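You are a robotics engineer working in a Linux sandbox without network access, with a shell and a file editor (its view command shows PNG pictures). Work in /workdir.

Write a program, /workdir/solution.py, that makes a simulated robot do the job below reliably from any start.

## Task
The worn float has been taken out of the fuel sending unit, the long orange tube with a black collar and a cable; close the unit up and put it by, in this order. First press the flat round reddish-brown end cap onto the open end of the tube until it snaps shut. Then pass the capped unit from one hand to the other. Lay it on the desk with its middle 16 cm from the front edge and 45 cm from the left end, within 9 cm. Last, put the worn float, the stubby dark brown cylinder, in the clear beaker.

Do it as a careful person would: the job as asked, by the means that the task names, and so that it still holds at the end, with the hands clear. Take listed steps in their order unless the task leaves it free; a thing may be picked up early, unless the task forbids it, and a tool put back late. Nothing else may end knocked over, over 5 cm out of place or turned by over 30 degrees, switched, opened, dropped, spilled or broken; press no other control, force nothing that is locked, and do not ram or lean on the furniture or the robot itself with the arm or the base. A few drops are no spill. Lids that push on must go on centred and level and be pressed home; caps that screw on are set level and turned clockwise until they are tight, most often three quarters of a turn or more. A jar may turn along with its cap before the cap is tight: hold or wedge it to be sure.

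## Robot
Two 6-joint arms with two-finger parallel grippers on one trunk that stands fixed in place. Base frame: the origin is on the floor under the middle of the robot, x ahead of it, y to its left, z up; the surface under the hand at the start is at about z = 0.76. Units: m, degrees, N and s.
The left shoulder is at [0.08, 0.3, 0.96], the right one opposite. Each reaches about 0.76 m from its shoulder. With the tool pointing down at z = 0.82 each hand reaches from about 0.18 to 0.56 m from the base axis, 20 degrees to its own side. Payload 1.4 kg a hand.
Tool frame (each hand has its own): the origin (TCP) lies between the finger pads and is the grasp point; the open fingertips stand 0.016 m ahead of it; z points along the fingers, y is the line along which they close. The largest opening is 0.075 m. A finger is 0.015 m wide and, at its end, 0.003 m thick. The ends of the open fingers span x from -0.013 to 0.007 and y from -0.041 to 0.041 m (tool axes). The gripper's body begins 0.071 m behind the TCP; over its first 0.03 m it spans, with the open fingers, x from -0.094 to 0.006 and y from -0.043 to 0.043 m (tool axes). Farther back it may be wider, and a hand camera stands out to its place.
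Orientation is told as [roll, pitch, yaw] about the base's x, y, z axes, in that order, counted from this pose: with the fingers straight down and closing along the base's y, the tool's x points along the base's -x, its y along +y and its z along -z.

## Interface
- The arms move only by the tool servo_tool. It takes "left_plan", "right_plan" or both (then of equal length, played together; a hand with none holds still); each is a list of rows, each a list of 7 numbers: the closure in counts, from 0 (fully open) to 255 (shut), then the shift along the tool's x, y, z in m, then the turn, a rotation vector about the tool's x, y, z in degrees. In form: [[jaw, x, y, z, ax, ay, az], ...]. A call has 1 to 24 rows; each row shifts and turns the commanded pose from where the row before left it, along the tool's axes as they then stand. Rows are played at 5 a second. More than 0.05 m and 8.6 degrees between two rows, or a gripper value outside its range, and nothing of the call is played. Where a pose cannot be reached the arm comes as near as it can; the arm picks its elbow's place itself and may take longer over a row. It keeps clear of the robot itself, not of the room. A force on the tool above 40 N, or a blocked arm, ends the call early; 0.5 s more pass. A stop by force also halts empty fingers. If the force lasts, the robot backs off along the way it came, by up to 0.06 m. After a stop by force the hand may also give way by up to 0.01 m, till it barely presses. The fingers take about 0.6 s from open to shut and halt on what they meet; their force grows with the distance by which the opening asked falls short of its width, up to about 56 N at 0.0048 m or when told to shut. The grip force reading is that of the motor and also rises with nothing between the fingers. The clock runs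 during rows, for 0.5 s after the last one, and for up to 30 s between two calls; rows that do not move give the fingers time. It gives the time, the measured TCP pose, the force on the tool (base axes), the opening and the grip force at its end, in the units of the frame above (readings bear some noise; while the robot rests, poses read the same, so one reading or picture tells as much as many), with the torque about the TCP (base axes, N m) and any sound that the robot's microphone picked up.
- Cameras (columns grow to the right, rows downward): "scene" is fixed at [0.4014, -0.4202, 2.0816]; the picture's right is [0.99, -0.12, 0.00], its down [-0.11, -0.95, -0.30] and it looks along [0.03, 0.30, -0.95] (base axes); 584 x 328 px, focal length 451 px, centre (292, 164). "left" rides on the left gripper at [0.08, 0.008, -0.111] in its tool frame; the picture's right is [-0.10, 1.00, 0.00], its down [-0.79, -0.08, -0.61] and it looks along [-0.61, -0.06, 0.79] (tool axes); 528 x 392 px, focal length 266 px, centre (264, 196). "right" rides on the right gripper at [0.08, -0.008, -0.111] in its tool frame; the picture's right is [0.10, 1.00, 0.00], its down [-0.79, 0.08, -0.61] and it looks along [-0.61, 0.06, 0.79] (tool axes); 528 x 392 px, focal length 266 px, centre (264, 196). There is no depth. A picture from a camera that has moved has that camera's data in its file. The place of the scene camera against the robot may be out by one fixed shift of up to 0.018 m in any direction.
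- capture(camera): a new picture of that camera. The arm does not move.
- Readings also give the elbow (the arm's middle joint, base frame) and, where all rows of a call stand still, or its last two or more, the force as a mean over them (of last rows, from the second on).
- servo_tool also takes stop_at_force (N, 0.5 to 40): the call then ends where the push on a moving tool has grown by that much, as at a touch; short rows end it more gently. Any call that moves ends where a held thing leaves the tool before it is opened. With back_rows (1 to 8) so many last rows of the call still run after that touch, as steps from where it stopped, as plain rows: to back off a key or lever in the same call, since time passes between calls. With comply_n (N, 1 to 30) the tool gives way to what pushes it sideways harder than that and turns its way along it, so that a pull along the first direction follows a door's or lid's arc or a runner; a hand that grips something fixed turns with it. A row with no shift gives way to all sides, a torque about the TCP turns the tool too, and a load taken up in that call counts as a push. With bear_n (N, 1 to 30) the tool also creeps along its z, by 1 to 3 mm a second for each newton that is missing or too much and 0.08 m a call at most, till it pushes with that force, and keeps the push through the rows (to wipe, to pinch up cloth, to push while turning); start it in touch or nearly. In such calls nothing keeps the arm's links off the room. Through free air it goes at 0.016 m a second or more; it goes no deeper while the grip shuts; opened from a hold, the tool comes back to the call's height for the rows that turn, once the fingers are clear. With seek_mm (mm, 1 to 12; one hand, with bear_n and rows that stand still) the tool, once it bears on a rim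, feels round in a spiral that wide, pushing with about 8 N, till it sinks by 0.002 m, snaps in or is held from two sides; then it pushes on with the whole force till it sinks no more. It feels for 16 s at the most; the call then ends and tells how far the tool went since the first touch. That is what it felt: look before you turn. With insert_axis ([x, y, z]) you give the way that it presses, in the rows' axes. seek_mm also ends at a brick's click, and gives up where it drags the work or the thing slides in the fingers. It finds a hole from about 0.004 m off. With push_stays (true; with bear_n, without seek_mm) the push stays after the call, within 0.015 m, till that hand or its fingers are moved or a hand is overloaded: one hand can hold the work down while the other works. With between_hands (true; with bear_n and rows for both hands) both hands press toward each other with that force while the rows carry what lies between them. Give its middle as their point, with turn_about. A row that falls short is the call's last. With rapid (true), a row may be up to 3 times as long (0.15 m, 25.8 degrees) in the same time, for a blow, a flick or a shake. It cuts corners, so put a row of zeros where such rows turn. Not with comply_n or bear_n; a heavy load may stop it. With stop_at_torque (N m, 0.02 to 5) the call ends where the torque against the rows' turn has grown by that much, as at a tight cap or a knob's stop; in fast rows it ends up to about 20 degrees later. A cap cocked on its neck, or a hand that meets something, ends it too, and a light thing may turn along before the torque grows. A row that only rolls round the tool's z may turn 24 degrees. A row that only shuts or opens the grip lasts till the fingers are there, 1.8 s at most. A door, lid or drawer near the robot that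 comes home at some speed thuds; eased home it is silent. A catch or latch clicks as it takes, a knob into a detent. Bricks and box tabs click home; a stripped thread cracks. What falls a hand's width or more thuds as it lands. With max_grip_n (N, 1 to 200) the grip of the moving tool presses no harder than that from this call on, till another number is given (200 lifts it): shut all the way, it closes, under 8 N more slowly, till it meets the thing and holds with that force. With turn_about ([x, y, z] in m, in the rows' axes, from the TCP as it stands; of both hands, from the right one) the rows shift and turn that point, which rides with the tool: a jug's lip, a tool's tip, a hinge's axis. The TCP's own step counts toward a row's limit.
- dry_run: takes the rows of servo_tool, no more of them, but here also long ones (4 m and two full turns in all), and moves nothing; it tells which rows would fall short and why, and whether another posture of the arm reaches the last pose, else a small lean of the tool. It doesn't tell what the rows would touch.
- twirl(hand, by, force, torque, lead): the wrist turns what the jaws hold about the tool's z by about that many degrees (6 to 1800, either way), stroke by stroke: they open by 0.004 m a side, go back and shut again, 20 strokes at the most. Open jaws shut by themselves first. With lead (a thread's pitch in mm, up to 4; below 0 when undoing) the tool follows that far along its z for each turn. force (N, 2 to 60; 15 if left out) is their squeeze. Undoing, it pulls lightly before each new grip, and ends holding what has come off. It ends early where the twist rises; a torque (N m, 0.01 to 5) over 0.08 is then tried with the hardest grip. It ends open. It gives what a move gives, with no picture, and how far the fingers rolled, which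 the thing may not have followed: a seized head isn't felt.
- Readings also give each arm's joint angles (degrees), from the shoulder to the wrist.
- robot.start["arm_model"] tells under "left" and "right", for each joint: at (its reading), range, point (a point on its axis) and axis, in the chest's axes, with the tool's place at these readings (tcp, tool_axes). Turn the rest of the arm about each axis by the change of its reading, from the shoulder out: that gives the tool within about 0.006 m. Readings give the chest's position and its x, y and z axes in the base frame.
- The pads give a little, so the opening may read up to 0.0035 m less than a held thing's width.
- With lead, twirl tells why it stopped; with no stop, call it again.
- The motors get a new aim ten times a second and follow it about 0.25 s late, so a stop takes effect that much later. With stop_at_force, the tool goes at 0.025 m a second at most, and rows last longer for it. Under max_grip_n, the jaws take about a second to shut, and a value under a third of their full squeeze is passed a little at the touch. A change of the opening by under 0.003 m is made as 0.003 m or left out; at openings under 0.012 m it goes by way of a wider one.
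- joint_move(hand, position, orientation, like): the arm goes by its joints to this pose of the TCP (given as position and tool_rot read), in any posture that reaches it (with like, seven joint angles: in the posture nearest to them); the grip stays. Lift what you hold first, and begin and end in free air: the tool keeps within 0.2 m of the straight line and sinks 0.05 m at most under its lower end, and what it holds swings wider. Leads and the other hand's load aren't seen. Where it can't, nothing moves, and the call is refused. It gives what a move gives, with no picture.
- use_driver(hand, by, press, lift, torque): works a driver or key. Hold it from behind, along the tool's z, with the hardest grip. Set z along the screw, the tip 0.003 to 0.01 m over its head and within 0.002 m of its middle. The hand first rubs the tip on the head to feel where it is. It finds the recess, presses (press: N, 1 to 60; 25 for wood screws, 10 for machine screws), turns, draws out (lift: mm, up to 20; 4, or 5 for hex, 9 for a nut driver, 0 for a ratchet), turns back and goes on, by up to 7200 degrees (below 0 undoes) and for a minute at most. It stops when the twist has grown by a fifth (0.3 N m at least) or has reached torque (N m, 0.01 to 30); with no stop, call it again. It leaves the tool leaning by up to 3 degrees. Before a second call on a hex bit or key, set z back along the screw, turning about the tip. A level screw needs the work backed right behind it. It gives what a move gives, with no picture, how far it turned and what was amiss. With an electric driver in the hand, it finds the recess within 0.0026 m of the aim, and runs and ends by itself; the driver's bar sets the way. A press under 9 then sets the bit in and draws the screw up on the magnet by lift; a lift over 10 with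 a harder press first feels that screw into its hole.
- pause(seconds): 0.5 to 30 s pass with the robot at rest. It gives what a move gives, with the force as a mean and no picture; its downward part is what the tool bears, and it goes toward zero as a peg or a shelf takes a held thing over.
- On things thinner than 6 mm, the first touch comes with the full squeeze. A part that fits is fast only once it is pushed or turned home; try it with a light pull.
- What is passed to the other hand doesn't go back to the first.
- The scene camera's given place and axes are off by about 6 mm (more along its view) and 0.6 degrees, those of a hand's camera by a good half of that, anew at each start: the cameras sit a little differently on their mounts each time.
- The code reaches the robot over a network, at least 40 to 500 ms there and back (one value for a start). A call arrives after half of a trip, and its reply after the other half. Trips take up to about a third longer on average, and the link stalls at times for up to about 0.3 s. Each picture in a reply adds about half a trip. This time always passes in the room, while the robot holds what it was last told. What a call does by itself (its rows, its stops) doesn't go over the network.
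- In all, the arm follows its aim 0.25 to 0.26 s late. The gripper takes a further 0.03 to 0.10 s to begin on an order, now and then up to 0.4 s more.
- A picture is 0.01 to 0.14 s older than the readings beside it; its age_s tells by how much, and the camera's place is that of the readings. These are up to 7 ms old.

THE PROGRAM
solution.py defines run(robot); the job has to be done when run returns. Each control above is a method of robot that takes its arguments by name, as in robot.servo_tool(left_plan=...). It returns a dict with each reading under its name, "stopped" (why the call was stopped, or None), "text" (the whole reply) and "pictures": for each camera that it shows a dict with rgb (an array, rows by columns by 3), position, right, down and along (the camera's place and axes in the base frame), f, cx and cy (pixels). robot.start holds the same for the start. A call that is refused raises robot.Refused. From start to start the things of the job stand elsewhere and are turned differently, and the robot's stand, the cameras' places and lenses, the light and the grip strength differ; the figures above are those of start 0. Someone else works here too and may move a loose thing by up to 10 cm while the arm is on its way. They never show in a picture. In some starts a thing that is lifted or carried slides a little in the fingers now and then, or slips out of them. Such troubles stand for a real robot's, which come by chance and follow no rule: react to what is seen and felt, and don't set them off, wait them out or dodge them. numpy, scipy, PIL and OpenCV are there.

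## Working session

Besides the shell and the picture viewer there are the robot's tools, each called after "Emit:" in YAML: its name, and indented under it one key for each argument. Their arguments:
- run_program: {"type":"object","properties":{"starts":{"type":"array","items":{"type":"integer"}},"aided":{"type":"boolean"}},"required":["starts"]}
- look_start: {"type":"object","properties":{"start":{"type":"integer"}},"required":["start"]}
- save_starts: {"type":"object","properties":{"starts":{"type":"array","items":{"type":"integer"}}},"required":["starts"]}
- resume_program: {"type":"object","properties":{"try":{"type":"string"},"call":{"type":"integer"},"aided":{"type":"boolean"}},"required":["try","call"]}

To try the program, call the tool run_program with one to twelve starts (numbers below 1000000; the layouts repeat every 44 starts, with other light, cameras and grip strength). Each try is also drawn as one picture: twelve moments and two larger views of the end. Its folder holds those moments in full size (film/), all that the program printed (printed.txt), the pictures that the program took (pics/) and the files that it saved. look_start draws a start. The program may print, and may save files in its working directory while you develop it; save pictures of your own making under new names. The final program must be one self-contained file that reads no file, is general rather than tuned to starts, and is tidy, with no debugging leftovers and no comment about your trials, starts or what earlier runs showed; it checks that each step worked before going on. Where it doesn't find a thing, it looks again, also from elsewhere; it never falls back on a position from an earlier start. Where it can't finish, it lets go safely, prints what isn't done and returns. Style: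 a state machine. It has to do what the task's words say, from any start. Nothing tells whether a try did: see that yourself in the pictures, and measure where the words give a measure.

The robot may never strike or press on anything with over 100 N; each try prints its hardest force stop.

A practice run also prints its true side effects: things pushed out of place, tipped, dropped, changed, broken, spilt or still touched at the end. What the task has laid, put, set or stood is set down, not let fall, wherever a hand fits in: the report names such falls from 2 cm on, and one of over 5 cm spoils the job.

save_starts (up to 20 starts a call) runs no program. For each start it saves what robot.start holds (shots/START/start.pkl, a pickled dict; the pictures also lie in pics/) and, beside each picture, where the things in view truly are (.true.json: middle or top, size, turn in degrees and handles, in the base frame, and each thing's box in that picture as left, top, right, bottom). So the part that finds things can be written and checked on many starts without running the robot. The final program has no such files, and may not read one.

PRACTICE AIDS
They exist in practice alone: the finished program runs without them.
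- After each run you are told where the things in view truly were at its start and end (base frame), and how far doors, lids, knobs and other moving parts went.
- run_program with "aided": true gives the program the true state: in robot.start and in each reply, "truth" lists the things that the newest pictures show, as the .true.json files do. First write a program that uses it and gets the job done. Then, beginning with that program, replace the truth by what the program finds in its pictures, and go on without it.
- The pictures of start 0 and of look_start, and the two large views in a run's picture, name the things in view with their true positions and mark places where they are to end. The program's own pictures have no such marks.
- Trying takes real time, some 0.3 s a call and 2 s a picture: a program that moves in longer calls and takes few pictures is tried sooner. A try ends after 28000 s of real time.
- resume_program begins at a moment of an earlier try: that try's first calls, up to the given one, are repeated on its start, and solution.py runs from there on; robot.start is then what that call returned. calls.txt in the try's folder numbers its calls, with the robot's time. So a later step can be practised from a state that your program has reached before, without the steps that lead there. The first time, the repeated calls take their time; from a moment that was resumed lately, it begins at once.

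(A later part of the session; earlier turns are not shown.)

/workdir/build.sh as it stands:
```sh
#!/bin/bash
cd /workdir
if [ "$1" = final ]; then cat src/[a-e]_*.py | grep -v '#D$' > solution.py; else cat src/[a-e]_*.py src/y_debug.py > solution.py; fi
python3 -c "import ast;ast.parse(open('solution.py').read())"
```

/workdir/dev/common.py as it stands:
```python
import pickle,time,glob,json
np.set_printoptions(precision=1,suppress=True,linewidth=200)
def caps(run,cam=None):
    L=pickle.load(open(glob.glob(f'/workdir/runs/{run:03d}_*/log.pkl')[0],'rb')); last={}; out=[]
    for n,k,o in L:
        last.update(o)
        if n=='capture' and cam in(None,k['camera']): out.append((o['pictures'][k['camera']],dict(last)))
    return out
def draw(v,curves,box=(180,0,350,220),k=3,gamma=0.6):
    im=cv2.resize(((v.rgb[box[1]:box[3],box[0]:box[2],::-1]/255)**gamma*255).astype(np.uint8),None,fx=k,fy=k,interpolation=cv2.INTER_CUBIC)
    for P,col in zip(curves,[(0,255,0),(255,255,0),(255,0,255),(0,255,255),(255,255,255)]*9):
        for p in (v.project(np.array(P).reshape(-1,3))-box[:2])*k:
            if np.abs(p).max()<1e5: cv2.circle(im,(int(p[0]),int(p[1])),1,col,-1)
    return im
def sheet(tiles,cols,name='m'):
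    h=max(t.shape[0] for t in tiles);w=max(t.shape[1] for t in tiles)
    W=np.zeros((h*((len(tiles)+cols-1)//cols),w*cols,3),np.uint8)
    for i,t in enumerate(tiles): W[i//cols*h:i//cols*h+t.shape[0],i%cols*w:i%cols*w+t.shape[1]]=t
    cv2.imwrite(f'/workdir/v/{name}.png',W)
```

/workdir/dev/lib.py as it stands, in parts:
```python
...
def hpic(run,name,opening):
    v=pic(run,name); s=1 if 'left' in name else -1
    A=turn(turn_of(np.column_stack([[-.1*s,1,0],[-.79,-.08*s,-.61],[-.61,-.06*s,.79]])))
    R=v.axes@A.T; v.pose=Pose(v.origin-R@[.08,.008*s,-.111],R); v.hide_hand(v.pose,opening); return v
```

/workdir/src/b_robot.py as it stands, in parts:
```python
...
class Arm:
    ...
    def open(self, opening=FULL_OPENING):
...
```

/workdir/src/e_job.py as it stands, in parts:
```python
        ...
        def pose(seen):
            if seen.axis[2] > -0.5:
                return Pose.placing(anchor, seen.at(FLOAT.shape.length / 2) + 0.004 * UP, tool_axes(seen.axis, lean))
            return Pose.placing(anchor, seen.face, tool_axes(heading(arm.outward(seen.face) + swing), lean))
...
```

```bash
cd /workdir && sed -n 314,352p src/e_job.py; cat src/b_robot.py
```

```text
    def place_beaker(self):
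        """The hands have to keep clear of the beaker, so look closer if the scene camera shows it only faintly."""
        if BEAKER not in self.desk.places or self.desk.places[BEAKER].support < 0.92:
            with contextlib.suppress(Setback):
                self.desk.close_in(self.right, BEAKER, from_above(self.right, TIPS), (0.11,))
            self.desk.park(self.right)
        return self.choose_step

    def choose_step(self):
        if self.desk.frame is None:
            return self.survey
        if "cap" not in self.done and self.right.load is not CAP:
            return self.take_cap
        if "lay" not in self.done and UNIT not in (self.left.load, self.right.load):
            return self.take_unit
        for step, state in (("cap", self.brace_unit), ("pass", self.offer_unit), ("lay", self.lay_unit)):
            if step not in self.done:
                return state
        if "float" not in self.done:
            return self.put_float if self.float_arms()[0].load is FLOAT else self.take_float
        return None

    def recover(self):
        """Find out what each hand still holds, and draw the hands back, the empty ones first and all the way."""
        if self.right.load is CAP and "snap" in self.rig.heard:
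            return self.check_cap
        if self.left.holds(UNIT) and self.right.load is UNIT:
            self.right.open()
        for arm in sorted((self.right, self.left), key=lambda arm: arm.holds(arm.load)):
            arm.push = np.zeros(3)
            arm.move(arm.pose, rest=2)
            if arm.jaw == 255 and not arm.holds(arm.load):
                arm.open(arm.opening + 0.008)
            arm.move(arm.aim.backed_off(0.05 if arm.load else 0.1), pace=0.4)
            if not arm.load:
                self.desk.park(arm)
        if self.right.load is UNIT:
            self.done.add("pass")
        return self.choose_step
# ---------------------------------------------------------------- the robot

class Chain:
    """Kinematics of one arm's six moving joints."""

    USED = [0, 1, 3, 4, 5, 6]

    def __init__(self, start, side):
        model = start["arm_model"][side]
        chest = Pose(start["chest position"], np.array(start["chest axes"]).T)
        self.rest = np.radians(model["at"])[self.USED]
        self.low, self.high = np.radians(model["range"])[self.USED].T
        self.pivots = chest.to_room(np.array(model["point"])[self.USED])
        self.hinges = unit(np.array(model["axis"])[self.USED] @ chest.axes.T)
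        self.tool = Pose(chest.to_room(model["tcp"]), turn(turn_of(chest.axes @ np.array(model["tool_axes"]).T)))

    def forward(self, joints):
        """The tool's pose and the Jacobian."""
        axes, shift, pivots, hinges = np.eye(3), np.zeros(3), [], []
        for pivot, hinge, angle in zip(self.pivots, self.hinges, joints - self.rest):
            pivots.append(axes @ pivot + shift)
            hinges.append(axes @ hinge)
            axes = axes @ turn(hinge * angle)
            shift = pivots[-1] - axes @ pivot
        pose = Pose(axes @ self.tool.position + shift, axes @ self.tool.axes)
        return pose, np.vstack([np.cross(hinges, pose.position - pivots).T, np.transpose(hinges)])

    def solve(self, goal, joints, turn_weight=0.2, margin=0.0):
        """The joint angles that come nearest to a pose, and what they miss it by."""
        weights = np.repeat([1, turn_weight], 3)
        for _ in range(40):
            pose, jacobian = self.forward(joints)
            miss = weights * np.r_[goal.position - pose.position, turn_of(goal.axes @ pose.axes.T)]
            if np.linalg.norm(miss) < 1e-5:
                break
            jacobian = jacobian * weights[:, None]
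            pull = jacobian.T @ miss
            jacobian[:, np.where(pull > 0, joints >= self.high - margin, joints <= self.low + margin)] = 0
            step = np.linalg.solve(jacobian.T @ jacobian + 1e-5 * np.eye(6), jacobian.T @ miss)
            if np.abs(step).max() < 1e-5:
                break
            joints = np.clip(joints + step * min(1, 0.4 / np.abs(step).max()), self.low + margin, self.high - margin)
        return joints, np.linalg.norm(miss)


class Arm:
    """One arm. Its joints are springs with friction, so it keeps three poses apart: `aim`, where the tool is meant
    to be; `sent`, the command, which lies beyond that by what a load or a push bends; and `pose`, where it is."""

    STIFFNESS = np.array([80.0, 80.0, 80.0, 10.0, 10.0, 10.0])
    FRICTION = np.radians([0.15, 0.55, 0.35, 0.25, 0.3, 0.3])
    MARGIN = np.radians([5, 5, 28, 4, 30, 4])
    EASY = np.radians([0, 30, 90, 30, 90, 0])

    def __init__(self, rig, side):
        self.rig, self.side = rig, side
        self.chain = Chain(rig.reading, side)
        self.shoulder = self.chain.pivots[0] * [1, 1, 0]
        self.sign = np.sign(self.shoulder[1])
        self.aim = self.sent = self.pose
        self.jaw = 0
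        self.mount_error = np.zeros(3)
        self.load, self.held = None, Sighting(np.zeros(3), UP)
        self.push, self.weight = np.zeros(3), 0.0

    @property
    def pose(self):
        angles = self.rig.reading[self.side + "_tool_rot"]
        axes = Rotation.from_euler("xyz", angles, degrees=True).as_matrix() @ FINGERS_DOWN
        return Pose(self.rig.reading[self.side + "_position"], axes)

    @property
    def opening(self):
        return self.rig.reading[self.side + "_grip_width"]

    @property
    def force(self):
        return np.array(self.rig.reading[self.side + "_contact_force"])

    def joints_at(self, pose):
        return self.chain.solve(pose, np.radians(self.rig.reading[self.side + "_joint angles"])[Chain.USED])[0]

    def reaches(self, *poses):
        return all(self.chain.solve(pose, self.EASY, margin=self.MARGIN)[1] < 1e-3 for pose in poses)

    def outward(self, point):
        return azimuth_of(point - self.shoulder)

    def command_for(self, joints):
        pose, jacobian = self.chain.forward(joints)
        wrench = np.r_[self.push + self.weight * UP, np.cross(pose.axes @ self.held.at(BALANCE), self.weight * UP)]
        bent = joints + jacobian.T @ wrench / self.STIFFNESS
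        return self.chain.forward(np.clip(bent, self.chain.low + 0.03, self.chain.high - 0.03))[0]

    def rows_to(self, goal, pace=1.0):
        """Rows along the straight way to a pose, bent where needed to stay within reach."""
        start, count, rows = self.aim, self.aim.steps_to(goal, pace), []
        for share in np.arange(1, count + 1) / count:
            joints = self.chain.solve(start.toward(goal, share), self.EASY, 0.1, 0.7 * self.MARGIN)[0]
            self.aim, stage = self.chain.forward(joints)[0], self.command_for(joints)
            for left in range(self.sent.steps_to(stage, 1.2 * pace), 0, -1):
                before, self.sent = self.sent, self.sent.toward(stage, 1 / left)
                rows.append([self.jaw, *np.concatenate(before.step_to(self.sent)).tolist()])
        return rows

    def move(self, *goals, pace=1.0, rest=0):
        self.rig.move({self: goals}, pace, rest)

    def swing_to(self, goal):
        """Move by the joints. This also sets the robot's commanded pose anew, which a move cut short leaves unknown."""
        joints = self.chain.solve(goal, self.EASY)[0]
        command = self.command_for(joints)
        angles = Rotation.from_matrix(command.axes @ FINGERS_DOWN).as_euler("xyz", degrees=True)
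        reply = self.rig.call("joint_move", hand=self.side, position=command.position.tolist(),
                              orientation=angles.tolist(), like=np.insert(np.degrees(joints), 2, 0).tolist())
        self.aim, self.sent = (self.pose, self.pose) if reply["stopped"] else (goal, command)

    def settle(self, goal, tolerance=0.002, tries=4, pace=1.0):
        """Go to a pose and make up for friction and sag, joint by joint."""
        wanted = self.joints_at(goal)
        sag = np.zeros(6)
        for attempt in range(tries):
            miss = wanted - self.joints_at(self.pose)
            if attempt:
                sag += np.clip(0.5 * miss, -0.02, 0.02)
            lead = self.FRICTION * np.clip(miss / np.radians(0.15), -1, 1)
            self.move(self.chain.forward(wanted + sag + lead)[0], pace=pace)
            if np.linalg.norm(self.pose.position - goal.position) < tolerance:
                break

    def trim(self, position, axis, tolerance=0.0005, tries=3):
        """Bring the tool onto the line through a position, with the wrist alone: its joints move the finest."""
        wrist = [3, 4]
        for _ in range(tries):
            miss = across(position - self.pose.position, axis)
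            if np.linalg.norm(miss) < tolerance:
                break
            joints, aimed = self.joints_at(self.pose), self.joints_at(self.aim)
            levers = (np.eye(3) - np.outer(axis, axis)) @ self.chain.forward(joints)[1][:3, wrist]
            step = np.linalg.lstsq(levers, miss, rcond=None)[0]
            slack = np.sign(step) * np.clip((joints - aimed)[wrist] * np.sign(step), 0, self.FRICTION[wrist])
            aimed[wrist] += np.clip(step, -0.03, 0.03) + slack
            self.move(self.chain.forward(aimed)[0])

    def open(self, opening=FULL_OPENING):
        self.jaw = int(round(255 * (1 - min(opening / FULL_OPENING, 1))))
        self.load, self.weight = None, 0.0
        for _ in range(4):
            self.rig.play({self: []}, 1)
            if self.opening > min(opening, FULL_OPENING) - 0.003:
                return
        raise Setback(f"the {self.side} hand does not open")

    def grip(self, thing, seen, *squeezes):
        """Close the fingers on a thing, with each of these forces in turn."""
        self.jaw = 255
        for squeeze in squeezes:
            self.rig.play({self: []}, 1, max_grip_n=squeeze)
        self.load, self.held = thing, seen.in_tool(self.pose)
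        self.check_load()

    def holds(self, thing):
        return self.load is thing is not None and -0.007 < self.opening - 2 * thing.radius < 0.004

    def check_load(self):
        if not self.holds(self.load):
            raise Setback(f"the {self.side} hand does not hold what it should")

    def calibrate(self):
        shift, support = measure_mount(self.rig.look(self.side), self.pose, self.opening)
        note('mount', shift * 1e3, support)  #D
        if support > 0.5:
            self.mount_error = shift

    def look(self):
        view = self.rig.look(self.side)
        view.origin -= self.pose.axes @ self.mount_error
        view.hide_hand(self.pose, self.opening)
        return view

    def masked(self, view):
        """The view with what the hand's load hides marked as unseen."""
        if self.load:
            view.hide(self.load.shape.corners(self.held.in_room(self.pose)))
        return view


class Rig:
    """Both arms, the newest readings and what the microphone has heard."""

    def __init__(self, robot):
        self.robot = robot
        self.reading = dict(robot.start)
        self.heard = ""
        self.left, self.right = Arm(self, "left"), Arm(self, "right")

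    def call(self, control, **arguments):
        try:
            reply = getattr(self.robot, control)(**arguments)
        except self.robot.Refused as refusal:
            note('REFUSED', control, refusal)  #D
            return {"stopped": f"refused: {refusal}", "text": ""}
        self.reading.update(reply)
        self.heard += "".join(line for line in reply["text"].splitlines() if line.startswith("heard"))
        return reply

    def play(self, plans, rest=0, **options):
        """Play rows for one arm or both. Tells whether all of them were played."""
        length = max(map(len, plans.values())) + rest
        plans = {arm: rows + [[arm.jaw, 0, 0, 0, 0, 0, 0]] * (length - len(rows)) for arm, rows in plans.items()}
        for first in range(0, length, 24):
            part = {arm.side + "_plan": rows[first:first + 24] for arm, rows in plans.items()}
            reply = self.call("servo_tool", **part, **options)
            if reply["stopped"] or "out of reach" in reply["text"]:
                for arm in plans:
                    arm.push, arm.weight = np.zeros(3), arm.weight * arm.holds(UNIT)
                    arm.swing_to(arm.pose)
                if reply["stopped"]:
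                    raise Setback(f"a move was stopped ({reply['stopped']})")
                return False
        return True

    def bear(self, loads, count):
        """Change, over so many rows, the push that each of these arms gives and the weight that it carries."""
        plans = {arm: [] for arm in loads}
        for (arm, (push, weight)), left in itertools.product(loads.items(), range(count, 0, -1)):
            arm.push, arm.weight = arm.push + (push - arm.push) / left, arm.weight + (weight - arm.weight) / left
            plans[arm] += arm.rows_to(arm.aim)
        self.play(plans, 1)

    def ease(self, weights):
        """Let these arms stay where they are, pushing on nothing and carrying these weights."""
        for arm in weights:
            arm.aim = arm.pose
        self.bear({arm: (0, weight) for arm, weight in weights.items()}, 6)

    def move(self, ways, pace=1.0, rest=0):
        """Move one arm or both through their lists of poses."""
        for _ in range(3):
            if self.play({arm: [row for goal in goals for row in arm.rows_to(goal, pace)]
                          for arm, goals in ways.items()}, rest):
                return
        raise Setback("a pose was out of reach")

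    def look(self, camera="scene"):
        return View(self.call("capture", camera=camera)["pictures"][camera])


class Setback(Exception):
    """A step did not work."""

    def __init__(self, reason, next_state=None):
        super().__init__(reason)
        self.reason, self.next_state = reason, next_state


class OutOfReach(Setback):
    """No pose of the arm suits a step."""
```

```bash
cd /workdir && cat src/d_finders.py; cat dev/lib.py; ls runs/065_start318/pics | grep png | awk -F_ '$1>=125 && $1<=205' | tr '\n' ' '
```

```text
# ---------------------------------------------------------------- finding things

def likeness(tone, tint, spread):
    return np.exp(-0.5 * (((tone - tint) / spread) ** 2).sum(-1))


class Plan:
    """A view redrawn from straight above, as if all that it shows lay at one height."""

    def __init__(self, view, middle, height, extent, cell=0.002):
        steps = np.arange(-extent, extent, cell)
        grid = np.meshgrid(middle[0] + steps, middle[1] + steps, [height], indexing="ij")
        self.points, self.cell = np.concatenate(grid, -1), cell
        self.tone = view.tone_at(self.points)
        self.seen = view.sees(self.points)

    def woodiness(self):
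        """1 on the desk, also where the light glares on it, and 0 beside it."""
        return np.clip(np.maximum((self.tone[..., 1] + 0.26) / 0.12, (self.tone[..., 0] - 0.5) / 0.2), 0, 1)

    def mean_within(self, values, reach):
        disc = cv2.getStructuringElement(cv2.MORPH_ELLIPSE, (2 * int(reach / self.cell) + 1,) * 2)
        return cv2.filter2D(values, -1, disc / disc.sum())

    def blobs(self, values, radius):
        return self.mean_within(values, 0.85 * radius) - 1.2 * self.mean_within(values, 2.6 * radius)

    def rings(self, radius):
        brightness = np.where(self.seen, self.tone[..., 0], np.nan).astype(np.float32)
        brightness = cv2.GaussianBlur(brightness, (0, 0), 0.7)
        total = 0
        for way in circle(np.zeros(3), 1, count=28)[:, :2]:
            inner, on, outer = (np.roll(brightness, np.round(way * (radius / self.cell + step)).astype(int), (0, 1))
                                for step in (-3, 0, 3))
            dip = np.fmax(np.minimum(inner, outer) - on, 0)
            total += dip / (dip + 0.03) / 28
        return total

    def peaks(self, score, least, count):
        """The best places, as (score, point)."""
        tops = (score == ndimage.maximum_filter(score, int(0.04 / self.cell))) & (score > least)
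        return sorted(zip(score[tops], self.points[tops]), key=lambda peak: -peak[0])[:count]


class Tube(Cylinder):
    """The unit's tube, placed by where it leaves the black collar."""

    def colour_score(self, view, face, axis):
        def blackness(points):
            return np.clip((-view.tone_at(points)[..., 1] - 0.1) / 0.2, 0, 1)

        side = unit(np.cross(axis, view.origin - face))
        near = np.cross(side, axis)
        ways = np.array([np.cos(angle) * near + np.sin(angle) * side for angle in (-0.7, 0, 0.7)])
        collar, tube = face - 0.004 * axis + 0.03 * ways, face + 0.014 * axis + TUBE_RADIUS * ways
        return 0.15 * (blackness(collar) - blackness(tube)).mean(0)


class Mouth(Cylinder):
    """The tube's open end: a reddish rim round a darker hole."""

    def colour_score(self, view, face, axis):
        spokes = unit(np.cross(axis[:, None], circle(np.zeros(3), 1, axis[0], 10)))
        hole, rim, _ = tones = [view.tone_at(face[:, None] + radius * spokes) for radius in (0.0165, 0.0204, 0.026)]
        red = [np.clip((tone[..., 1] + 0.38) / 0.15, 0, 1) for tone in tones]
        return 0.1 * (2 * np.clip((rim - hole)[..., 0] / 0.25, -1, 1) + red[0] + red[1] - red[2]).mean(-1)

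    def centred_on_hole(self, view, found):
        """Highlights shift the outer edges, so the distance is taken from the edge of the hole alone."""
        spokes = circle(np.zeros(3), BORE_RADIUS, found.axis, 96)
        offset, support = refine(view, lambda shift: (found.face + shift[..., None, :] + spokes,
                                                    np.cross(found.axis, spokes)), np.zeros(3), [0.008] * 3)
        return found._replace(face=found.face + offset) if support > 0.85 and np.linalg.norm(offset) < 0.008 else found


class TubeEnd(Cylinder):
    """What shows of the tube's open end when the cap hides the hole."""

    def tracked(self, view, guess):
        """Where it is when it can only have strayed a little, and mostly sideways."""
        left = unit(np.cross(UP, guess.axis))
        ways, spread = np.array([left, np.cross(guess.axis, left)]), [0.003, 0.001, 0.015, 0.01]

        def placed(params):
            return guess.face + params[..., :2] @ ways, unit(guess.axis + params[..., 2:] @ ways)

        def curves_of(params):
            return self.outline(view.origin, *placed(params))

        params = search(lambda trials, blur: view.edge_score(curves_of(trials), blur), spread, 1500)
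        params, support = refine(view, curves_of, params, spread)
        return Sighting(*placed(params), support)


class Thing:
    """A thing of the job. `guesses` tells roughly where a view shows it; `confirm` fits its outline to a guess.
    `level` is the height of its face when it rests on the desk."""

    weight = 0.0

    def find(self, view, expected):
        """Its sighting in a close view, or None. Away from where it is expected it has to show more clearly."""
        def merit(found):
            astray = np.linalg.norm(found.face - expected.face) > 0.035
            return (found.support - 0.13 * astray) * (abs(found.face[2] - self.level) < 0.035)

        best = self.confirm(view, expected)
        if merit(best) < self.least_support + 0.2:
            guesses = self.guesses(view, expected.face, 0.17)
            best = max([best] + [self.confirm(view, guess) for guess in guesses], key=merit)
        return best if merit(best) > self.least_support else None

    def posts(self, seen):
        """Upright cylinders that stand for it as an obstacle: the middles of their tops, and their radius."""
        return [seen.face], self.radius


class Solid(Thing):
    """A short cylinder of one tint."""

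    least_support = 0.62

    def __init__(self, name, shape, tint):
        self.name, self.shape, self.tint = name, shape, np.array(tint)
        self.level, self.radius = DESK_Z + shape.length, shape.radius + shape.flare * shape.length

    def guesses(self, view, middle, extent):
        plan = Plan(view, middle, self.level, extent, 0.0016)
        tinted = likeness(plan.tone, self.tint, (0.7, 0.11, 0.11)) * plan.seen
        blobs = plan.blobs(tinted, self.shape.radius)
        cells = blobs > max(np.sort(blobs, None)[-6000], 0)
        blur = round(max(0.6, 0.0012 * view.focal / np.linalg.norm(middle - view.origin)), 1)
        score = 0.35 * plan.mean_within(tinted, 0.85 * self.radius) + 0.2 * cv2.blur(plan.woodiness(), (41, 41))
        if cells.any():
            outlines = self.shape.outline(view.origin, plan.points[cells], np.tile(-UP, (cells.sum(), 1)))
            score[cells] += view.edge_score(outlines, blur)
        return [Sighting(point, -UP, merit) for merit, point in plan.peaks(score, 0.7, 4)]

    def confirm(self, view, guess):
        distance = np.linalg.norm(guess.face - view.origin)
        found = self.shape.fit(view, Sighting(guess.face, -UP), 0.003 + self.shape.length / 6, 0.07 * distance, 4, 2)
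        return found._replace(support=(found.support - self.off_colour(view, found.face)) * (found.axis[2] < -0.98))

    def off_colour(self, view, middle):
        tint = np.median(view.tone_at(circle(middle, 0.65 * self.shape.radius)), 0)
        return 0.18 * (np.abs(tint - self.tint)[1:] > (0.13, 0.2)).any()


class Float(Solid):
    """The float, which may also lie on its side; its face is then the end that is toward the camera."""

    def confirm(self, view, guess):
        half = self.shape.length / 2
        middle, trials = guess.at(half), []
        standing = super().confirm(view, Sighting(middle + half * UP, -UP))
        if standing.support > 0.8:
            return standing
        for swing in range(-75, 76, 30):
            axis = heading(azimuth_of(middle - view.origin) + swing)
            found = self.shape.fit(view, Sighting(middle - half * axis, axis), 0.007, 0.012, 10, 1, half)
            edge_on = found.axis @ unit(found.face - view.origin) < 0.25
            support = found.support - self.off_colour(view, found.at(half)) - 0.14 * edge_on
            trials.append(found._replace(support=support * (abs(found.axis[2]) < 0.2)))
        lying = max(trials, key=lambda trial: trial.support)
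        return lying if lying.support > max(standing.support + 0.08, 0.7) else standing


class Beaker(Thing):
    """The clear beaker, told by the thin dark line of its rim and by its greyish foot."""

    name, level, radius, least_support = "beaker", DESK_Z + 0.094, 0.0342, 0.52
    tint, foot_radius, foot_depth, least_rim = (-0.03, -0.155, -0.26), 0.029, 0.087, 0.31

    def guesses(self, view, middle, extent):
        rim, foot = (Plan(view, middle, self.level - depth, extent) for depth in (0, self.foot_depth))
        rings = np.max([rim.rings(self.radius * scale) for scale in (0.88, 0.94, 1, 1.06, 1.12)], 0)
        grey = foot.blobs(likeness(foot.tone, self.tint, (0.25, 0.06, 0.1)) * foot.seen, self.foot_radius)
        score = 0.5 * rings + 0.35 * ndimage.maximum_filter(grey, 7) + 0.2 * cv2.blur(rim.woodiness(), (51, 51))
        cells, spokes = score > max(np.sort(score, None)[-8000], 0.3), circle(np.zeros(3), 1, count=40)
        if cells.any():
            tops, tangents = rim.points[cells][:, None], np.cross(UP, spokes)
            score[cells] += (0.5 * view.line_score((tops + self.radius * spokes, tangents), 0.9)
                             + 0.7 * view.edge_score((tops - 0.089 * UP + 0.031 * spokes, tangents), 0.7))
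        return [Sighting(point, -UP, merit) for merit, point in rim.peaks(score, 0.65, 4)]

    def fit(self, view, guess):
        """Gives its sighting, supported by the rim alone, and how well the foot shows."""
        ways, ring = basis(unit(guess.face - view.origin)), circle(np.zeros(3), 1, count=64)

        def placed(params):
            return guess.face + params[..., :3] @ ways, unit(params[..., 3:] @ np.eye(3)[:2] - UP)

        def rim_and_foot(params, blur):
            face, axis = (part[..., None, :] for part in placed(params))
            spokes = unit(np.cross(axis, ring))
            foot = view.tone_at(face + self.foot_depth * axis + 0.85 * self.foot_radius * spokes[..., ::4, :])
            return (view.line_score((face + self.radius * spokes, np.cross(axis, spokes)), blur),
                    0.3 * likeness(foot, self.tint, (0.3, 0.08, 0.13)).mean(-1))

        spread = [0.005, 0.005, 0.06 * np.linalg.norm(guess.face - view.origin), 0.06, 0.06]
        params = search(lambda trials, blur: sum(rim_and_foot(trials, blur)), spread, 6000)
        rim, foot = rim_and_foot(params, 1.0)
        rim /= max(view.sees(circle(placed(params)[0], self.radius)).mean() + 0.1, 0.65)
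        return Sighting(*placed(params), rim), foot

    def confirm(self, view, guess):
        (face, axis, rim), foot = self.fit(view, guess)
        return Sighting(face, axis, (rim + foot) * (rim > self.least_rim and foot > (0.08 if rim > 0.55 else 0.17)))

    def shows_float(self, view, seen):
        """Whether it still stands where it was seen, with a dark grey patch as large as the float over its foot."""
        found, _ = self.fit(view, seen)
        middle = seen.at(self.foot_depth - FLOAT.radius)
        plan = Plan(view, middle, middle[2], self.foot_radius)
        grey = cv2.blur(likeness(plan.tone, (-0.25, -0.33, -0.4), (0.4, 0.07, 0.13)) * plan.seen, (11, 11))
        inside = np.linalg.norm(plan.points - middle, axis=-1) < 0.022
        return found.support > self.least_rim and grey[inside].max() > 0.5


class Unit(Thing):
    """The sending unit. Its face is where the tube leaves the collar, and its axis runs from there to the mouth."""

    name, level, radius, least_support, weight = "unit", DESK_Z + COLLAR_RADIUS, TUBE_RADIUS, 0.65, 3.2
    shape = Tube(TUBE_RADIUS, TUBE_LENGTH, [(TUBE_RADIUS, 0, 30, 0.42), (COLLAR_RADIUS, 0.005, 48, 0.7)], 60)

    def guesses(self, view, middle, extent):
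        plan = Plan(view, middle, DESK_Z + 0.04, extent + 0.05, 0.003)
        black = likeness(plan.tone, (-0.7, -0.42, -0.45), (0.6, 0.14, 0.22)) * plan.seen
        axes = np.array([heading(azimuth, -3) for azimuth in np.arange(0, 360, 1.5)])
        starts = 0.033 * axes + np.linspace(-0.009, 0.009, 7)[:, None, None] * np.cross(UP, axes)
        trials = []
        for darkness, collar in plan.peaks(plan.blobs(black, 0.033), 0.15, 8):
            body = view.tone_at(collar + axes[:, None] * np.linspace(0.05, 0.28, 12)[:, None])
            score = view.edge_score(self.shape.outline(view.origin, collar + starts, axes), 1.5)
            score = score * (body[..., 1] > -0.25).mean(-1) + 0.2 * darkness
            offset, way = np.unravel_index(score.argmax(), score.shape)
            trials.append(Sighting(collar + starts[offset, way], axes[way], score.max()))
        if not trials:
            return []
        best = max(trials, key=lambda trial: trial.support)
        if np.linalg.norm(best.face - view.origin) > 0.7:
            found = self.shape.fit(view, best, 0.006, 0.001, 1.0, 1)
        else:
            found = self.shape.fit(view, Sighting(best.at(0.02), best.axis), 0.014, 0.025, 4)
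        return [found] if found.support > 0.35 else []

    def confirm(self, view, guess):
        doubt = 0.035 * np.linalg.norm(guess.face - view.origin)
        return self.shape.fit(view, guess, doubt, doubt, 4)

    def posts(self, seen):
        return seen.at(np.arange(-0.09, TUBE_LENGTH, 0.03)) + 0.03 * UP, 0.03


CAP = Solid("cap", Cylinder(0.0202, 0.0098, [(0.0202, 0, 48, 1), (0.0039, -0.0008, 12, 1)], 3, flare=0.21),
            (0.05, -0.07, -0.3))
FLOAT = Float("float", Cylinder(0.016, 0.03, [(0.016, 0, 48, 1)], 12), (-0.15, -0.265, -0.355))
BEAKER, UNIT = Beaker(), Unit()
MOUTH = Mouth(TUBE_RADIUS, 0.10, [(TUBE_RADIUS, 0, 20, 1), (BORE_RADIUS, 0, 72, 1)], 26, far_end=False)
TUBE_END = TubeEnd(TUBE_RADIUS, 0.10, [(TUBE_RADIUS, 0, 30, 0.35)], 26, far_end=False)


def find_edge(plan, azimuths, within=True):
    """The longest straight end of the wood whose inward side faces one of these ways: (inward, offset) or None."""
    wood = cv2.GaussianBlur(plan.woodiness(), (0, 0), 1.5)
    slope = np.stack(np.gradient(wood), -1)
    used = ndimage.binary_erosion(plan.seen, iterations=4) & (np.linalg.norm(slope, axis=-1) > 0.02) & within
    slope, points = slope[used], plan.points[used]
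    best, longest = None, 0.15
    for inward in map(heading, azimuths):
        votes = np.maximum(slope @ inward[:2] - 2 * np.abs(slope @ [inward[1], -inward[0]]), 0)
        counts, offsets = np.histogram(points @ inward, np.arange(-1.5, 1.5, plan.cell), weights=votes)
        lengths = np.convolve(counts, [0.5, 0.9, 1, 1.1, 1, 0.9, 0.5], "same") * plan.cell
        if lengths.max() > longest:
            offset = offsets[lengths.argmax()] + plan.cell / 2
            beyond = plan.seen & within & (np.abs(plan.points @ inward - offset + 0.08) < 0.07)
            if wood[beyond].sum() < 0.3 * beyond.sum():
                best, longest = (inward, offset), lengths.max()
    return best


import os
for _f in ('a_geometry','b_robot','c_vision','d_finders'):
    if os.path.exists(f'/workdir/src/{_f}.py'): exec(compile(open(f'/workdir/src/{_f}.py').read(),_f,'exec'))
exec(open('/workdir/dev/common.py').read())
np.set_printoptions(precision=3,suppress=True,linewidth=200)
def truth(o):
    t=o.get('truth') or []; t=t['things'] if isinstance(t,dict) else t
    return {x['name']:x for x in t}
def pose_of(o,side):
    return Pose(o[side+'_position'],Rotation.from_euler('xyz',o[side+'_tool_rot'],degrees=True).as_matrix()@FINGERS_DOWN)
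def shot(s):
    o=pickle.load(open(f'/workdir/shots/{s}/start.pkl','rb')); T={}
    for f in glob.glob(f'/workdir/shots/{s}/pics/*.true.json')+glob.glob(f'/workdir/shots/{s}/*.true.json'): T.update(truth({'truth':json.load(open(f))}))
    return o,T
def views(path):
    L=pickle.load(open(glob.glob(f'/workdir/runs/{path}/log.pkl')[0],'rb')); last={}; T={}
    for i,(n,k,o,t) in enumerate(L):
        last.update(o); T.update(truth(o))
        if n=='capture':
            c=k['camera']; v=View(o['pictures'][c]); v.tag=t; v.cam=c; v.T=dict(T); v.call=i; v.reading=dict(last); v.picture=o['pictures'][c]
            if c!='scene': v.pose=pose_of(last,c); v.opening=last[c+'_grip_width']; v.hide_hand(v.pose,v.opening)
            yield v
def mounts(path):
    o=pickle.load(open(glob.glob(f'/workdir/runs/{path}/log.pkl')[0],'rb'))[0][2]
    return {c:measure_mount(View(o['pictures'][c]),pose_of(o,c),o[c+'_grip_width'])[0] for c in('left','right')}
def cviews(path):
    m=mounts(path)
    for v in views(path):
        if v.cam!='scene': v.origin-=v.pose.axes@m[v.cam]
        yield v
def fits(path,name):
    F=pickle.load(open(glob.glob(f'/workdir/runs/{path}/fits.pkl')[0],'rb')); V={v.call:v for v in cviews(path)}
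    for f in F:
        if f[1]==name and f[0] in V:
            v=V[f[0]]; v.clear=f[6].astype(np.float32); v.tensors={}
            yield v,Sighting(*f[3]),Sighting(*f[4]),f[5]
def pic(run,name):
    base=f'/workdir/runs/{run}/pics/{name}'; j=json.load(open(base+'.json'))
    j['rgb']=cv2.imread(base+'.png')[...,::-1]; v=View(j)
    return v
def hpic(run,name,opening):
    v=pic(run,name); s=1 if 'left' in name else -1
    A=turn(turn_of(np.column_stack([[-.1*s,1,0],[-.79,-.08*s,-.61],[-.61,-.06*s,.79]])))
    R=v.axes@A.T; v.pose=Pose(v.origin-R@[.08,.008*s,-.111],R); v.hide_hand(v.pose,opening); return v
127_right.png 129_right.png 132_right.png 138_right.png 140_right.png 142_right.png 149_right.png 158_right.png 160_right.png 170_scene.png 172_right.png 174_right.png 177_right.png 181_right.png 183_right.png 186_right.png 201_scene.png 203_right.png 205_right.png 
```

```bash
cd /workdir && python3 - <<'E'
import cv2,numpy as np,json
R='runs/065_start318/pics/'
ims=[]
for n in ['138_right','140_right','142_right','149_right','158_right','160_right']:
    im=cv2.imread(R+n+'.png'); j=json.load(open(R+n+'.json')); print(n,j.get('position'),{k:v for k,v in j.items() if k not in('position','right','down','along')})
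    cv2.putText(im,n,(5,20),0,0.7,(0,255,255),2); ims.append(im)
cv2.imwrite('v/m.png',np.vstack([np.hstack(ims[:3]),np.hstack(ims[3:])]))
E
ls runs/065_start318 runs/065_start318/film; grep -n capture runs/065_start318/calls.txt | wc -l; ls runs/065_start318/pics/*.png | wc -l
```

```text
138_right [0.323, -0.1628, 0.9768] {'f': 265.6, 'cx': 264.0, 'cy': 196.0, 'age_s': 0.044}
140_right [0.4236, -0.1684, 1.0468] {'f': 265.6, 'cx': 264.0, 'cy': 196.0, 'age_s': 0.038}
142_right [0.4611, -0.153, 0.9935] {'f': 265.6, 'cx': 264.0, 'cy': 196.0, 'age_s': 0.025}
149_right [0.4754, -0.1489, 0.9478] {'f': 265.6, 'cx': 264.0, 'cy': 196.0, 'age_s': 0.028}
158_right [0.4394, -0.1637, 0.948] {'f': 265.6, 'cx': 264.0, 'cy': 196.0, 'age_s': 0.029}
160_right [0.4301, -0.1677, 0.9789] {'f': 265.6, 'cx': 264.0, 'cy': 196.0, 'age_s': 0.035}
runs/065_start318:
calls.txt
film
film.png
pics
printed.txt
solution.py

runs/065_start318/film:
00_0s.png
01_30s.png
02_46s.png
03_83s.png
04_129s.png
05_171s.png
06_211s.png
07_284s.png
08_387s.png
09_482s.png
10_530s.png
11_585s.png
120
123
```

View /workdir/v/m.png

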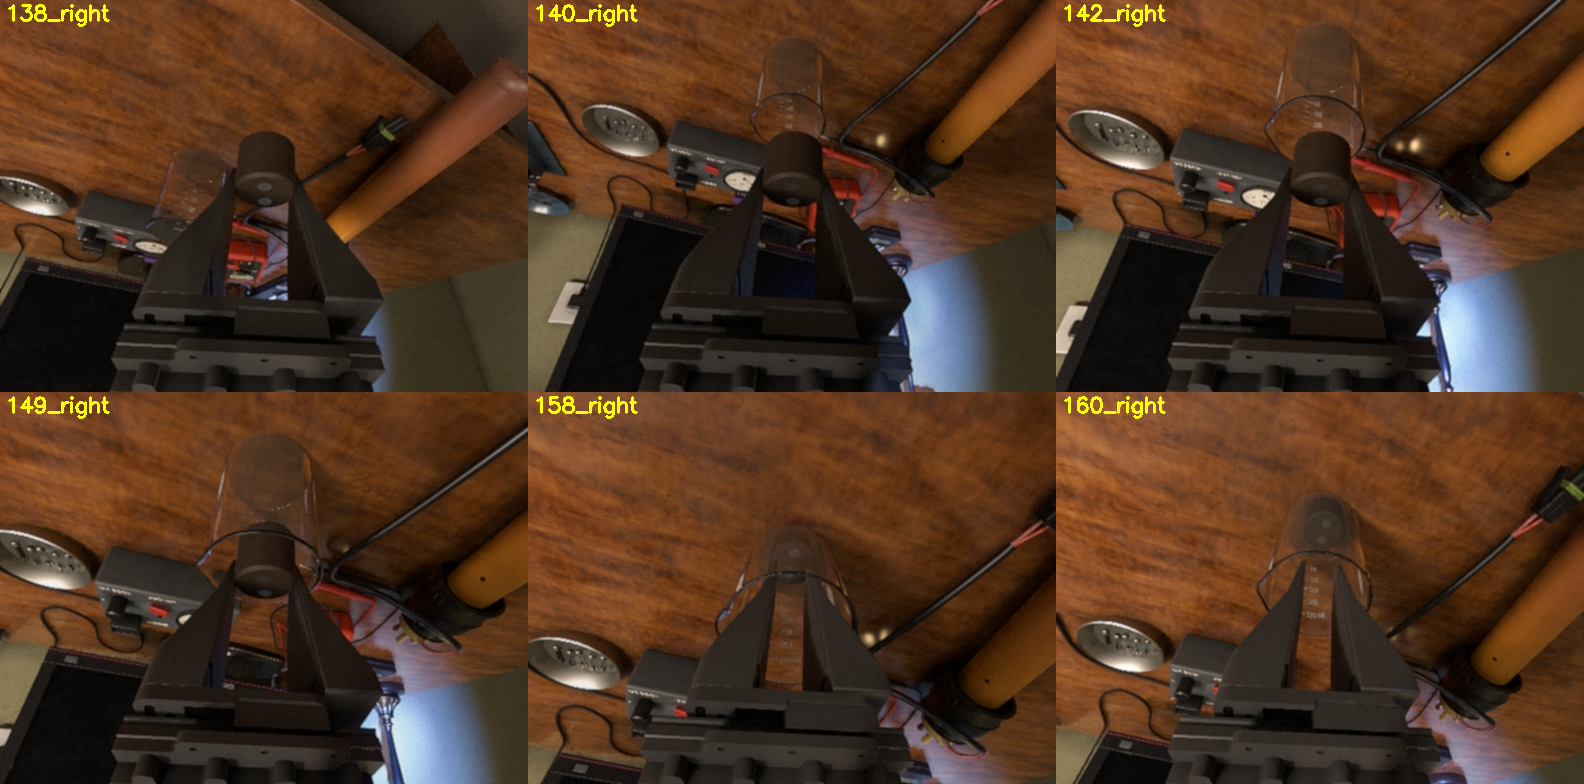

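```bash
cd /workdir && cat > /tmp/a.py <<'E'
exec(open('dev/lib.py').read())
for n in ['140_right','142_right','149_right','158_right','160_right']:
    v=hpic('065_start318',n,0.03); print(n,v.pose.position,v.pose.axes[:,2],np.degrees(np.arccos(-v.pose.axes[2,2])), np.linalg.norm((v.pose.position-[.08,-.3,0])[:2]))
E
python3 /tmp/a.py; grep capture runs/065_start318/calls.txt | head -45 | awk '{printf "%s(%s) ",$1,$2}'; echo; ls runs/065_start318/pics | grep png | head -50 | tr '\n' ' '; grep -v -e capture -e servo_tool runs/065_start318/calls.txt | head
```

```text
140_right [ 0.528 -0.119  0.973] [ 0.344  0.137 -0.929] 21.75401492234355 0.48341228778880874
142_right [ 0.566 -0.104  0.919] [ 0.342  0.131 -0.931] 21.465763534746593 0.5235905554591641
149_right [ 0.579 -0.101  0.872] [ 0.329  0.125 -0.936] 20.621340066278858 0.5373365264538232
158_right [ 0.516 -0.126  0.841] [ 0.046  0.014 -0.999] 2.6875230340919596 0.4696156443312892
160_right [ 0.508 -0.13   0.872] [ 0.051  0.017 -0.999] 3.1292608544134874 0.4601794942750614
1(0.1) 2(0.3) 5(4.8) 7(6.2) 10(13.3) 12(15.0) 14(17.2) 21(25.8) 23(29.7) 26(35.1) 28(36.9) 30(38.5) 37(49.0) 43(63.0) 46(65.5) 53(71.1) 57(73.8) 62(77.4) 72(90.7) 74(93.4) 79(104.6) 81(107.2) 83(109.4) 92(129.6) 103(145.8) 106(151.9) 108(153.5) 110(155.0) 115(163.2) 117(165.6) 119(167.0) 125(171.7) 133(180.3) 135(181.6) 144(197.4) 146(201.5) 148(203.2) 151(205.4) 154(213.6) 156(215.2) 158(223.9) 171(251.5) 173(254.2) 175(256.4) 177(260.5) 
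000_left.png 000_right.png 000_scene.png 001_left.png 002_right.png 005_scene.png 007_scene.png 011_right.png 013_right.png 015_right.png 024_right.png 027_scene.png 031_left.png 033_left.png 035_left.png 044_left.png 052_right.png 055_right.png 063_right.png 068_right.png 074_right.png 086_right.png 088_left.png 095_left.png 097_right.png 099_right.png 111_right.png 124_scene.png 127_right.png 129_right.png 132_right.png 138_right.png 140_right.png 142_right.png 149_right.png 158_right.png 160_right.png 170_scene.png 172_right.png 174_right.png 177_right.png 181_right.png 183_right.png 186_right.png 201_scene.png 203_right.png 205_right.png 207_right.png 210_right.png 212_right.png 
```

```bash
cd /workdir && sed -n 119,136p runs/065_start318/calls.txt; cat src/y_debug.py; ./build.sh && wc -l solution.py
```

```text
119 167.0 s capture
120 168.0 s servo_tool
121 168.8 s servo_tool
122 169.9 s servo_tool
123 170.7 s servo_tool
124 171.6 s servo_tool
125 171.7 s capture
126 172.7 s servo_tool
127 173.7 s servo_tool
128 174.5 s servo_tool
129 175.6 s servo_tool
130 177.0 s servo_tool
131 179.3 s servo_tool
132 180.1 s servo_tool
133 180.3 s capture
134 181.5 s servo_tool
135 181.6 s capture
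136 183.0 s servo_tool


import pickle
np.set_printoptions(precision=4,suppress=True,linewidth=200)
LOG=[]; NOTES=[]; TAG=['']; RIG=[]
def fmt(x):
    if isinstance(x,Sighting): return f'<{(x.face*1e3).round(1)} {x.axis.round(3)} {x.support:.2f}>'
    return str(x.round(3) if isinstance(x,np.ndarray) and np.abs(x).max()<1.3 else x.round(1) if isinstance(x,np.ndarray) else round(x,4) if isinstance(x,float) else x)
def note(*a): NOTES.append(' '.join((f'[{len(LOG)-1}] '+' '.join(map(fmt,a))).split()))
def truth(o):
    t=o.get('truth') or []; t=t['things'] if isinstance(t,dict) else t
    return {x['name']:x for x in t}
class Spy:
    def __init__(s,r): s.r=r; s.start=r.start; s.Refused=r.Refused; LOG.append(('start',{},r.start,''))
    def __getattr__(s,n):
        def f(**k):
            o=getattr(s.r,n)(**k); LOG.append((n,k,o,TAG[0]))
            x=[l for l in o['text'].splitlines() if not l.startswith(('left_','right_','chest','clock','left joints','right joints','taken','stops so far'))]
            if x: note('TEXT',x)
            return o
        return f
_run=run
def run(robot):
    try: _run(Spy(robot))
    finally: pickle.dump(LOG,open('log.pkl','wb')); pickle.dump(FITS,open('fits.pkl','wb')); open('notes.txt','w').write('\n'.join(NOTES)+'\n')
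FITS=[]
_fit=Cylinder.fit
def _spy_fit(self,view,guess,*a,**k):
    f=_fit(self,view,guess,*a,**k)
    name='CAP' if self is CAP.shape else 'FLOAT' if self is FLOAT.shape else 'MOUTH' if self is MOUTH else 'TUBE'
    FITS.append((len(LOG)-1,name,view.project(self.outline(view.origin,f.face,f.axis)[0]),tuple(f),tuple(guess),a,view.clear.astype(bool)))
    return f
Cylinder.fit=_spy_fit

def mouth_note(self,found):
    arm=self.right; cap = arm.held.in_room(arm.pose); F = np.array([unit(np.cross(arm.pose.axes[:, 1], cap.axis)), arm.pose.axes[:, 1], cap.axis])
    note('mouth', found, 'moved', (F @ (found.face - self.mouth.face) * 1e3).round(1), 'off', (F @ (found.face - cap.at(CAP.shape.length)) * 1e3).round(1), np.degrees(F @ found.axis)[:2].round(1))
1575 solution.py
```

Emit:
run_program:
  starts: [318]

```text
start 318: the program ran to its end; ended at 695 s after 427 calls; force stops 0; side effects: none; picture: runs/066_start318/film.png
truly, at the start (base frame, m): fuel sending unit middle [0.487, 0.268, 0.794], turned -154.0 degrees; desk front top [0.517, -0.238, 0.76], turned -85.0 degrees; old sender float middle [0.447, -0.087, 0.775], turned 124.0 degrees; lab beaker middle [0.587, -0.1, 0.807], turned 106.0 degrees; sender connector middle [0.393, 0.22, 0.767], turned 72.0 degrees; connector latch middle [0.377, 0.209, 0.767], turned to -0.0 degrees (shut 0.0, open 14.0); sender cable middle [0.555, 0.191, 0.782]; sender end cap middle [0.496, 0.011, 0.765], turned -85.0 degrees; keyboard tray middle [0.596, -0.111, 0.648], slid to 0.0 (shut 0.0, open 0.28); fuse holder cap middle [0.756, -0.19, 0.821], turned -85.0 degrees; test probe middle [0.658, 0.037, 0.768], turned 113.0 degrees; tester switch middle [0.752, -0.149, 0.814], turned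 to -10.0 degrees (shut -10.0, open 10.0); fuse dish middle [0.782, -0.281, 0.77], turned -85.0 degrees; test probe middle [0.684, 0.03, 0.768], turned 108.0 degrees; fuel gauge tester middle [0.78, -0.135, 0.795], turned -85.0 degrees; black lead plug middle [0.75, 0.085, 0.797], turned -65.0 degrees
truly, at the end (base frame, m): fuel sending unit middle [0.506, 0.09, 0.794], turned -153.0 degrees; desk front top [0.517, -0.238, 0.76], turned -85.0 degrees; old sender float middle [0.587, -0.113, 0.779], turned 40.0 degrees; lab beaker middle [0.599, -0.107, 0.807], turned 98.0 degrees
truly, parts that move: connector latch turns from 0 (shut) to 14 (open) degrees: -0 at the start, -0 to -0 on the way, -0 at the end; keyboard tray slides from 0 (shut) to 280 (open) mm: 0 at the start, 0 to 0 on the way, 0 at the end; tester switch turns from -10 (shut) to 10 (open) degrees: -10 at the start, -10 to -10 on the way, -10 at the end; multimeter dial turns from 0 (shut) to 135 (open) degrees: 0 at the start, 0 to 0 on the way, 0 at the end; fuel gauge needle turns from 0 (shut) to 100 (open) degrees: -0 at the start, -0 to -0 on the way, -0 at the end
release_float: the float is not to be seen in the beaker
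take_float: the right hand does not hold what it should
take_float: the float is nowhere within the right hand's reach
take_float: the float is nowhere within the left hand's reach
take_float: the float is nowhere within the right hand's reach
take_float: the float is nowhere within the left hand's reach
take_float: the float is nowhere within the right hand's reach
take_float: the float is nowhere within the left hand's reach
take_float: the float is nowhere within the right hand's reach
Not done: put the float in the beaker
```

```bash
cd /workdir && cat > /tmp/a.py <<'E'
exec(open('dev/lib.py').read())
L=pickle.load(open('runs/066_start318/log.pkl','rb'))
idx=[i for i,l in enumerate(L) if l[3] in('put_float','release_float')]
for i in idx[:30]:
    n,k,o,t=L[i]
    if n=='servo_tool':
        rows=np.array(k['right_plan'])
        print(i,t,len(rows),rows[-1,0],(rows[:,1:4].sum(0)*1e3).round(1),rows[:,4:].sum(0).round(1),'|',o['right_position'],o['right_tool_rot'],o['right_contact_force'],o['right_grip_width'],o['right_joint angles'])
    else: print(i,t,n)
E
python3 /tmp/a.py; grep -n -A12 "STATE put_float" runs/066_start318/notes.txt | head -30
```

```text
133 put_float 6 255.0 [-104.1  -63.2  -25.4] [2.8 0.2 7.3] | [0.5261, -0.1174, 0.9721] [0.0, -21.6, 21.7] [-12.0, -4.3, -5.4] 0.0304 [21.4, 46.2, 0.0, 41.7, 70.5, 89.9, -0.3]
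134 put_float capture
135 put_float 2 255.0 [-13.9  -3.   62.7] [0.3 0.4 0.6] | [0.5599, -0.1074, 0.9169] [0.0, -20.8, 21.0] [8.0, 3.7, 2.0] 0.0304 [21.1, 59.3, 0.0, 30.1, 69.8, 90.0, 0.1]
136 put_float capture
137 put_float 1 255.0 [-3.1 -0.4 19.6] [-0.3 -0.3 -0.3] | [0.5691, -0.1046, 0.903] [0.0, -21.2, 21.1] [-6.8, -3.5, -0.5] 0.0304 [21.0, 62.9, 0.0, 26.5, 69.5, 90.0, -0.1]
138 put_float 1 255.0 [-0.3  0.3  0.8] [ 0.1 -0.   0.3] | [0.569, -0.1045, 0.903] [-0.1, -21.2, 21.1] [-3.4, 0.1, -0.1] 0.0304 [21.1, 62.9, 0.0, 26.5, 69.4, 90.0, -0.1]
139 put_float 2 255.0 [ 0.5  0.5 27. ] [-0.2  0.1 -0.1] | [0.5786, -0.1003, 0.8843] [0.0, -21.6, 21.0] [-1.3, -0.4, 2.2] 0.0304 [21.1, 67.7, 0.0, 21.5, 69.3, 90.0, 0.1]
140 put_float 1 255.0 [ 5.1 -1.4  4.3] [ 0.1  1.1 -0.2] | [0.5785, -0.1006, 0.8841] [0.1, -21.7, 21.0] [4.0, 2.7, 4.5] 0.0304 [21.0, 66.5, 0.0, 23.9, 67.9, 89.9, 0.0]
141 put_float 1 255.0 [ 5.1 -0.6  4.3] [0.3 1.1 0.1] | [0.5784, -0.1011, 0.8834] [0.2, -21.6, 20.8] [-6.9, -2.0, 3.8] 0.0304 [21.0, 66.4, 0.0, 24.2, 67.7, 89.9, 0.1]
142 put_float capture
143 put_float 1 255.0 [-9.3 -1.  -2.4] [ 0.1 -2.4 -0.1] | [0.5821, -0.0995, 0.8812] [0.2, -22.7, 20.9] [5.5, 2.3, 4.1] 0.0304 [20.9, 65.2, 0.0, 27.2, 64.8, 89.8, 0.1]
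144 put_float 1 255.0 [ 5.7 -0.9  3.2] [0.1 1.4 0.2] | [0.5825, -0.0996, 0.8809] [0.2, -22.4, 20.7] [8.0, 3.9, 5.9] 0.0304 [20.9, 66.6, 0.0, 24.5, 66.4, 89.9, 0.2]
145 put_float 1 255.0 [ 3.8 -0.6  4.7] [-0.   0.8 -0.3] | [0.5766, -0.1036, 0.8648] [-0.2, -20.0, 21.0] [-0.3, 0.8, 1.6] 0.0304 [20.9, 67.1, 0.0, 26.7, 66.1, 90.2, -0.1]
146 put_float 3 255.0 [-8.5  4.3 -5. ] [-0.7 -2.8  0.5] | [0.5796, -0.1007, 0.8541] [0.1, -20.7, 20.7] [-2.3, -2.0, -0.1] 0.0304 [20.9, 66.4, 0.0, 30.8, 62.1, 90.0, 0.2]
147 put_float 1 255.0 [-2.6 -3.  -5.3] [ 0.4 -0.3 -0.5] | [0.5806, -0.1029, 0.8576] [-0.2, -20.9, 21.2] [3.1, 1.2, -1.3] 0.0304 [20.8, 66.2, 0.0, 30.4, 62.5, 90.0, -0.4]
148 release_float 1 129 [0. 0. 0.] [0 0 0] | [0.579, -0.1035, 0.8572] [-0.1, -20.5, 21.1] [-0.2, 0.0, -3.1] 0.0367 [20.8, 66.3, 0.0, 30.4, 62.9, 90.0, -0.4]
149 release_float 1 201 [0. 0. 0.] [0 0 0] | [0.5799, -0.1036, 0.8615] [-0.1, -21.1, 21.1] [6.2, 2.3, 0.7] 0.0164 [20.7, 65.5, 0.0, 31.0, 62.4, 90.0, -0.3]
150 release_float 8 201.0 [54.8  0.4 23.2] [-0.1 14.1 -0. ] | [0.5433, -0.1171, 0.838] [0.0, -9.6, 21.1] [6.9, 2.7, 0.5] 0.0164 [20.7, 72.3, 0.0, 21.8, 76.2, 89.9, -0.4]
151 release_float 2 201.0 [35.1  0.3  1.1] [-0.1  8.7 -0. ] | [0.5156, -0.1282, 0.8364] [0.1, -2.6, 21.0] [-8.9, -3.1, 1.4] 0.0164 [20.6, 71.4, 0.0, 24.5, 81.5, 89.8, -0.4]
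152 release_float capture
153 release_float 3 201.0 [ 8.   0.1 25.1] [-0.   3.2 -0. ] | [0.5093, -0.1303, 0.8318] [0.2, -0.5, 21.1] [-5.8, -1.9, 7.9] 0.0161 [20.7, 72.9, 0.0, 22.9, 83.7, 89.8, -0.5]
154 release_float capture
74:[132] STATE put_float
75-[134] close beaker <[584.3 -98.3 859.7] [-0.018 -0.016 -1. ] 0.79> [13.7 3.9 5.7]
76-[136] close beaker <[586.9 -98.5 858.1] [ 0.041 0.006 -0.999] 0.76> [ 2.5 -0.2 -1.6]
77-[142] close beaker <[587. -99.7 855.7] [ 0.036 0.017 -0.999] 0.83> [ 0.1 -1.2 -2.4]
78-[147] STATE release_float
79-[154] SETBACK the float is not to be seen in the beaker
80-[154] STATE recover
81-[160] STATE take_float
82-[165] close float <[ 514. -130.8 791.9] [ 0.05 0.036 -0.998] 0.87> [15. 12.3 1.9]
83-[168] close float <[ 516.4 -130.4 790.7] [ 0.036 0.014 -0.999] 0.75> [ 2.4 0.4 -1.2]
84-[171] close float None None
85-[174] close float <[ 552.6 -112.6 790. ] [ 0.05 0.054 -0.997] 0.97> [36.2 17.8 -0.7]
86-[177] close float <[ 557.9 -113.4 790.8] [ 0.041 0.051 -0.998] 0.82> [ 5.3 -0.8 0.9]
```

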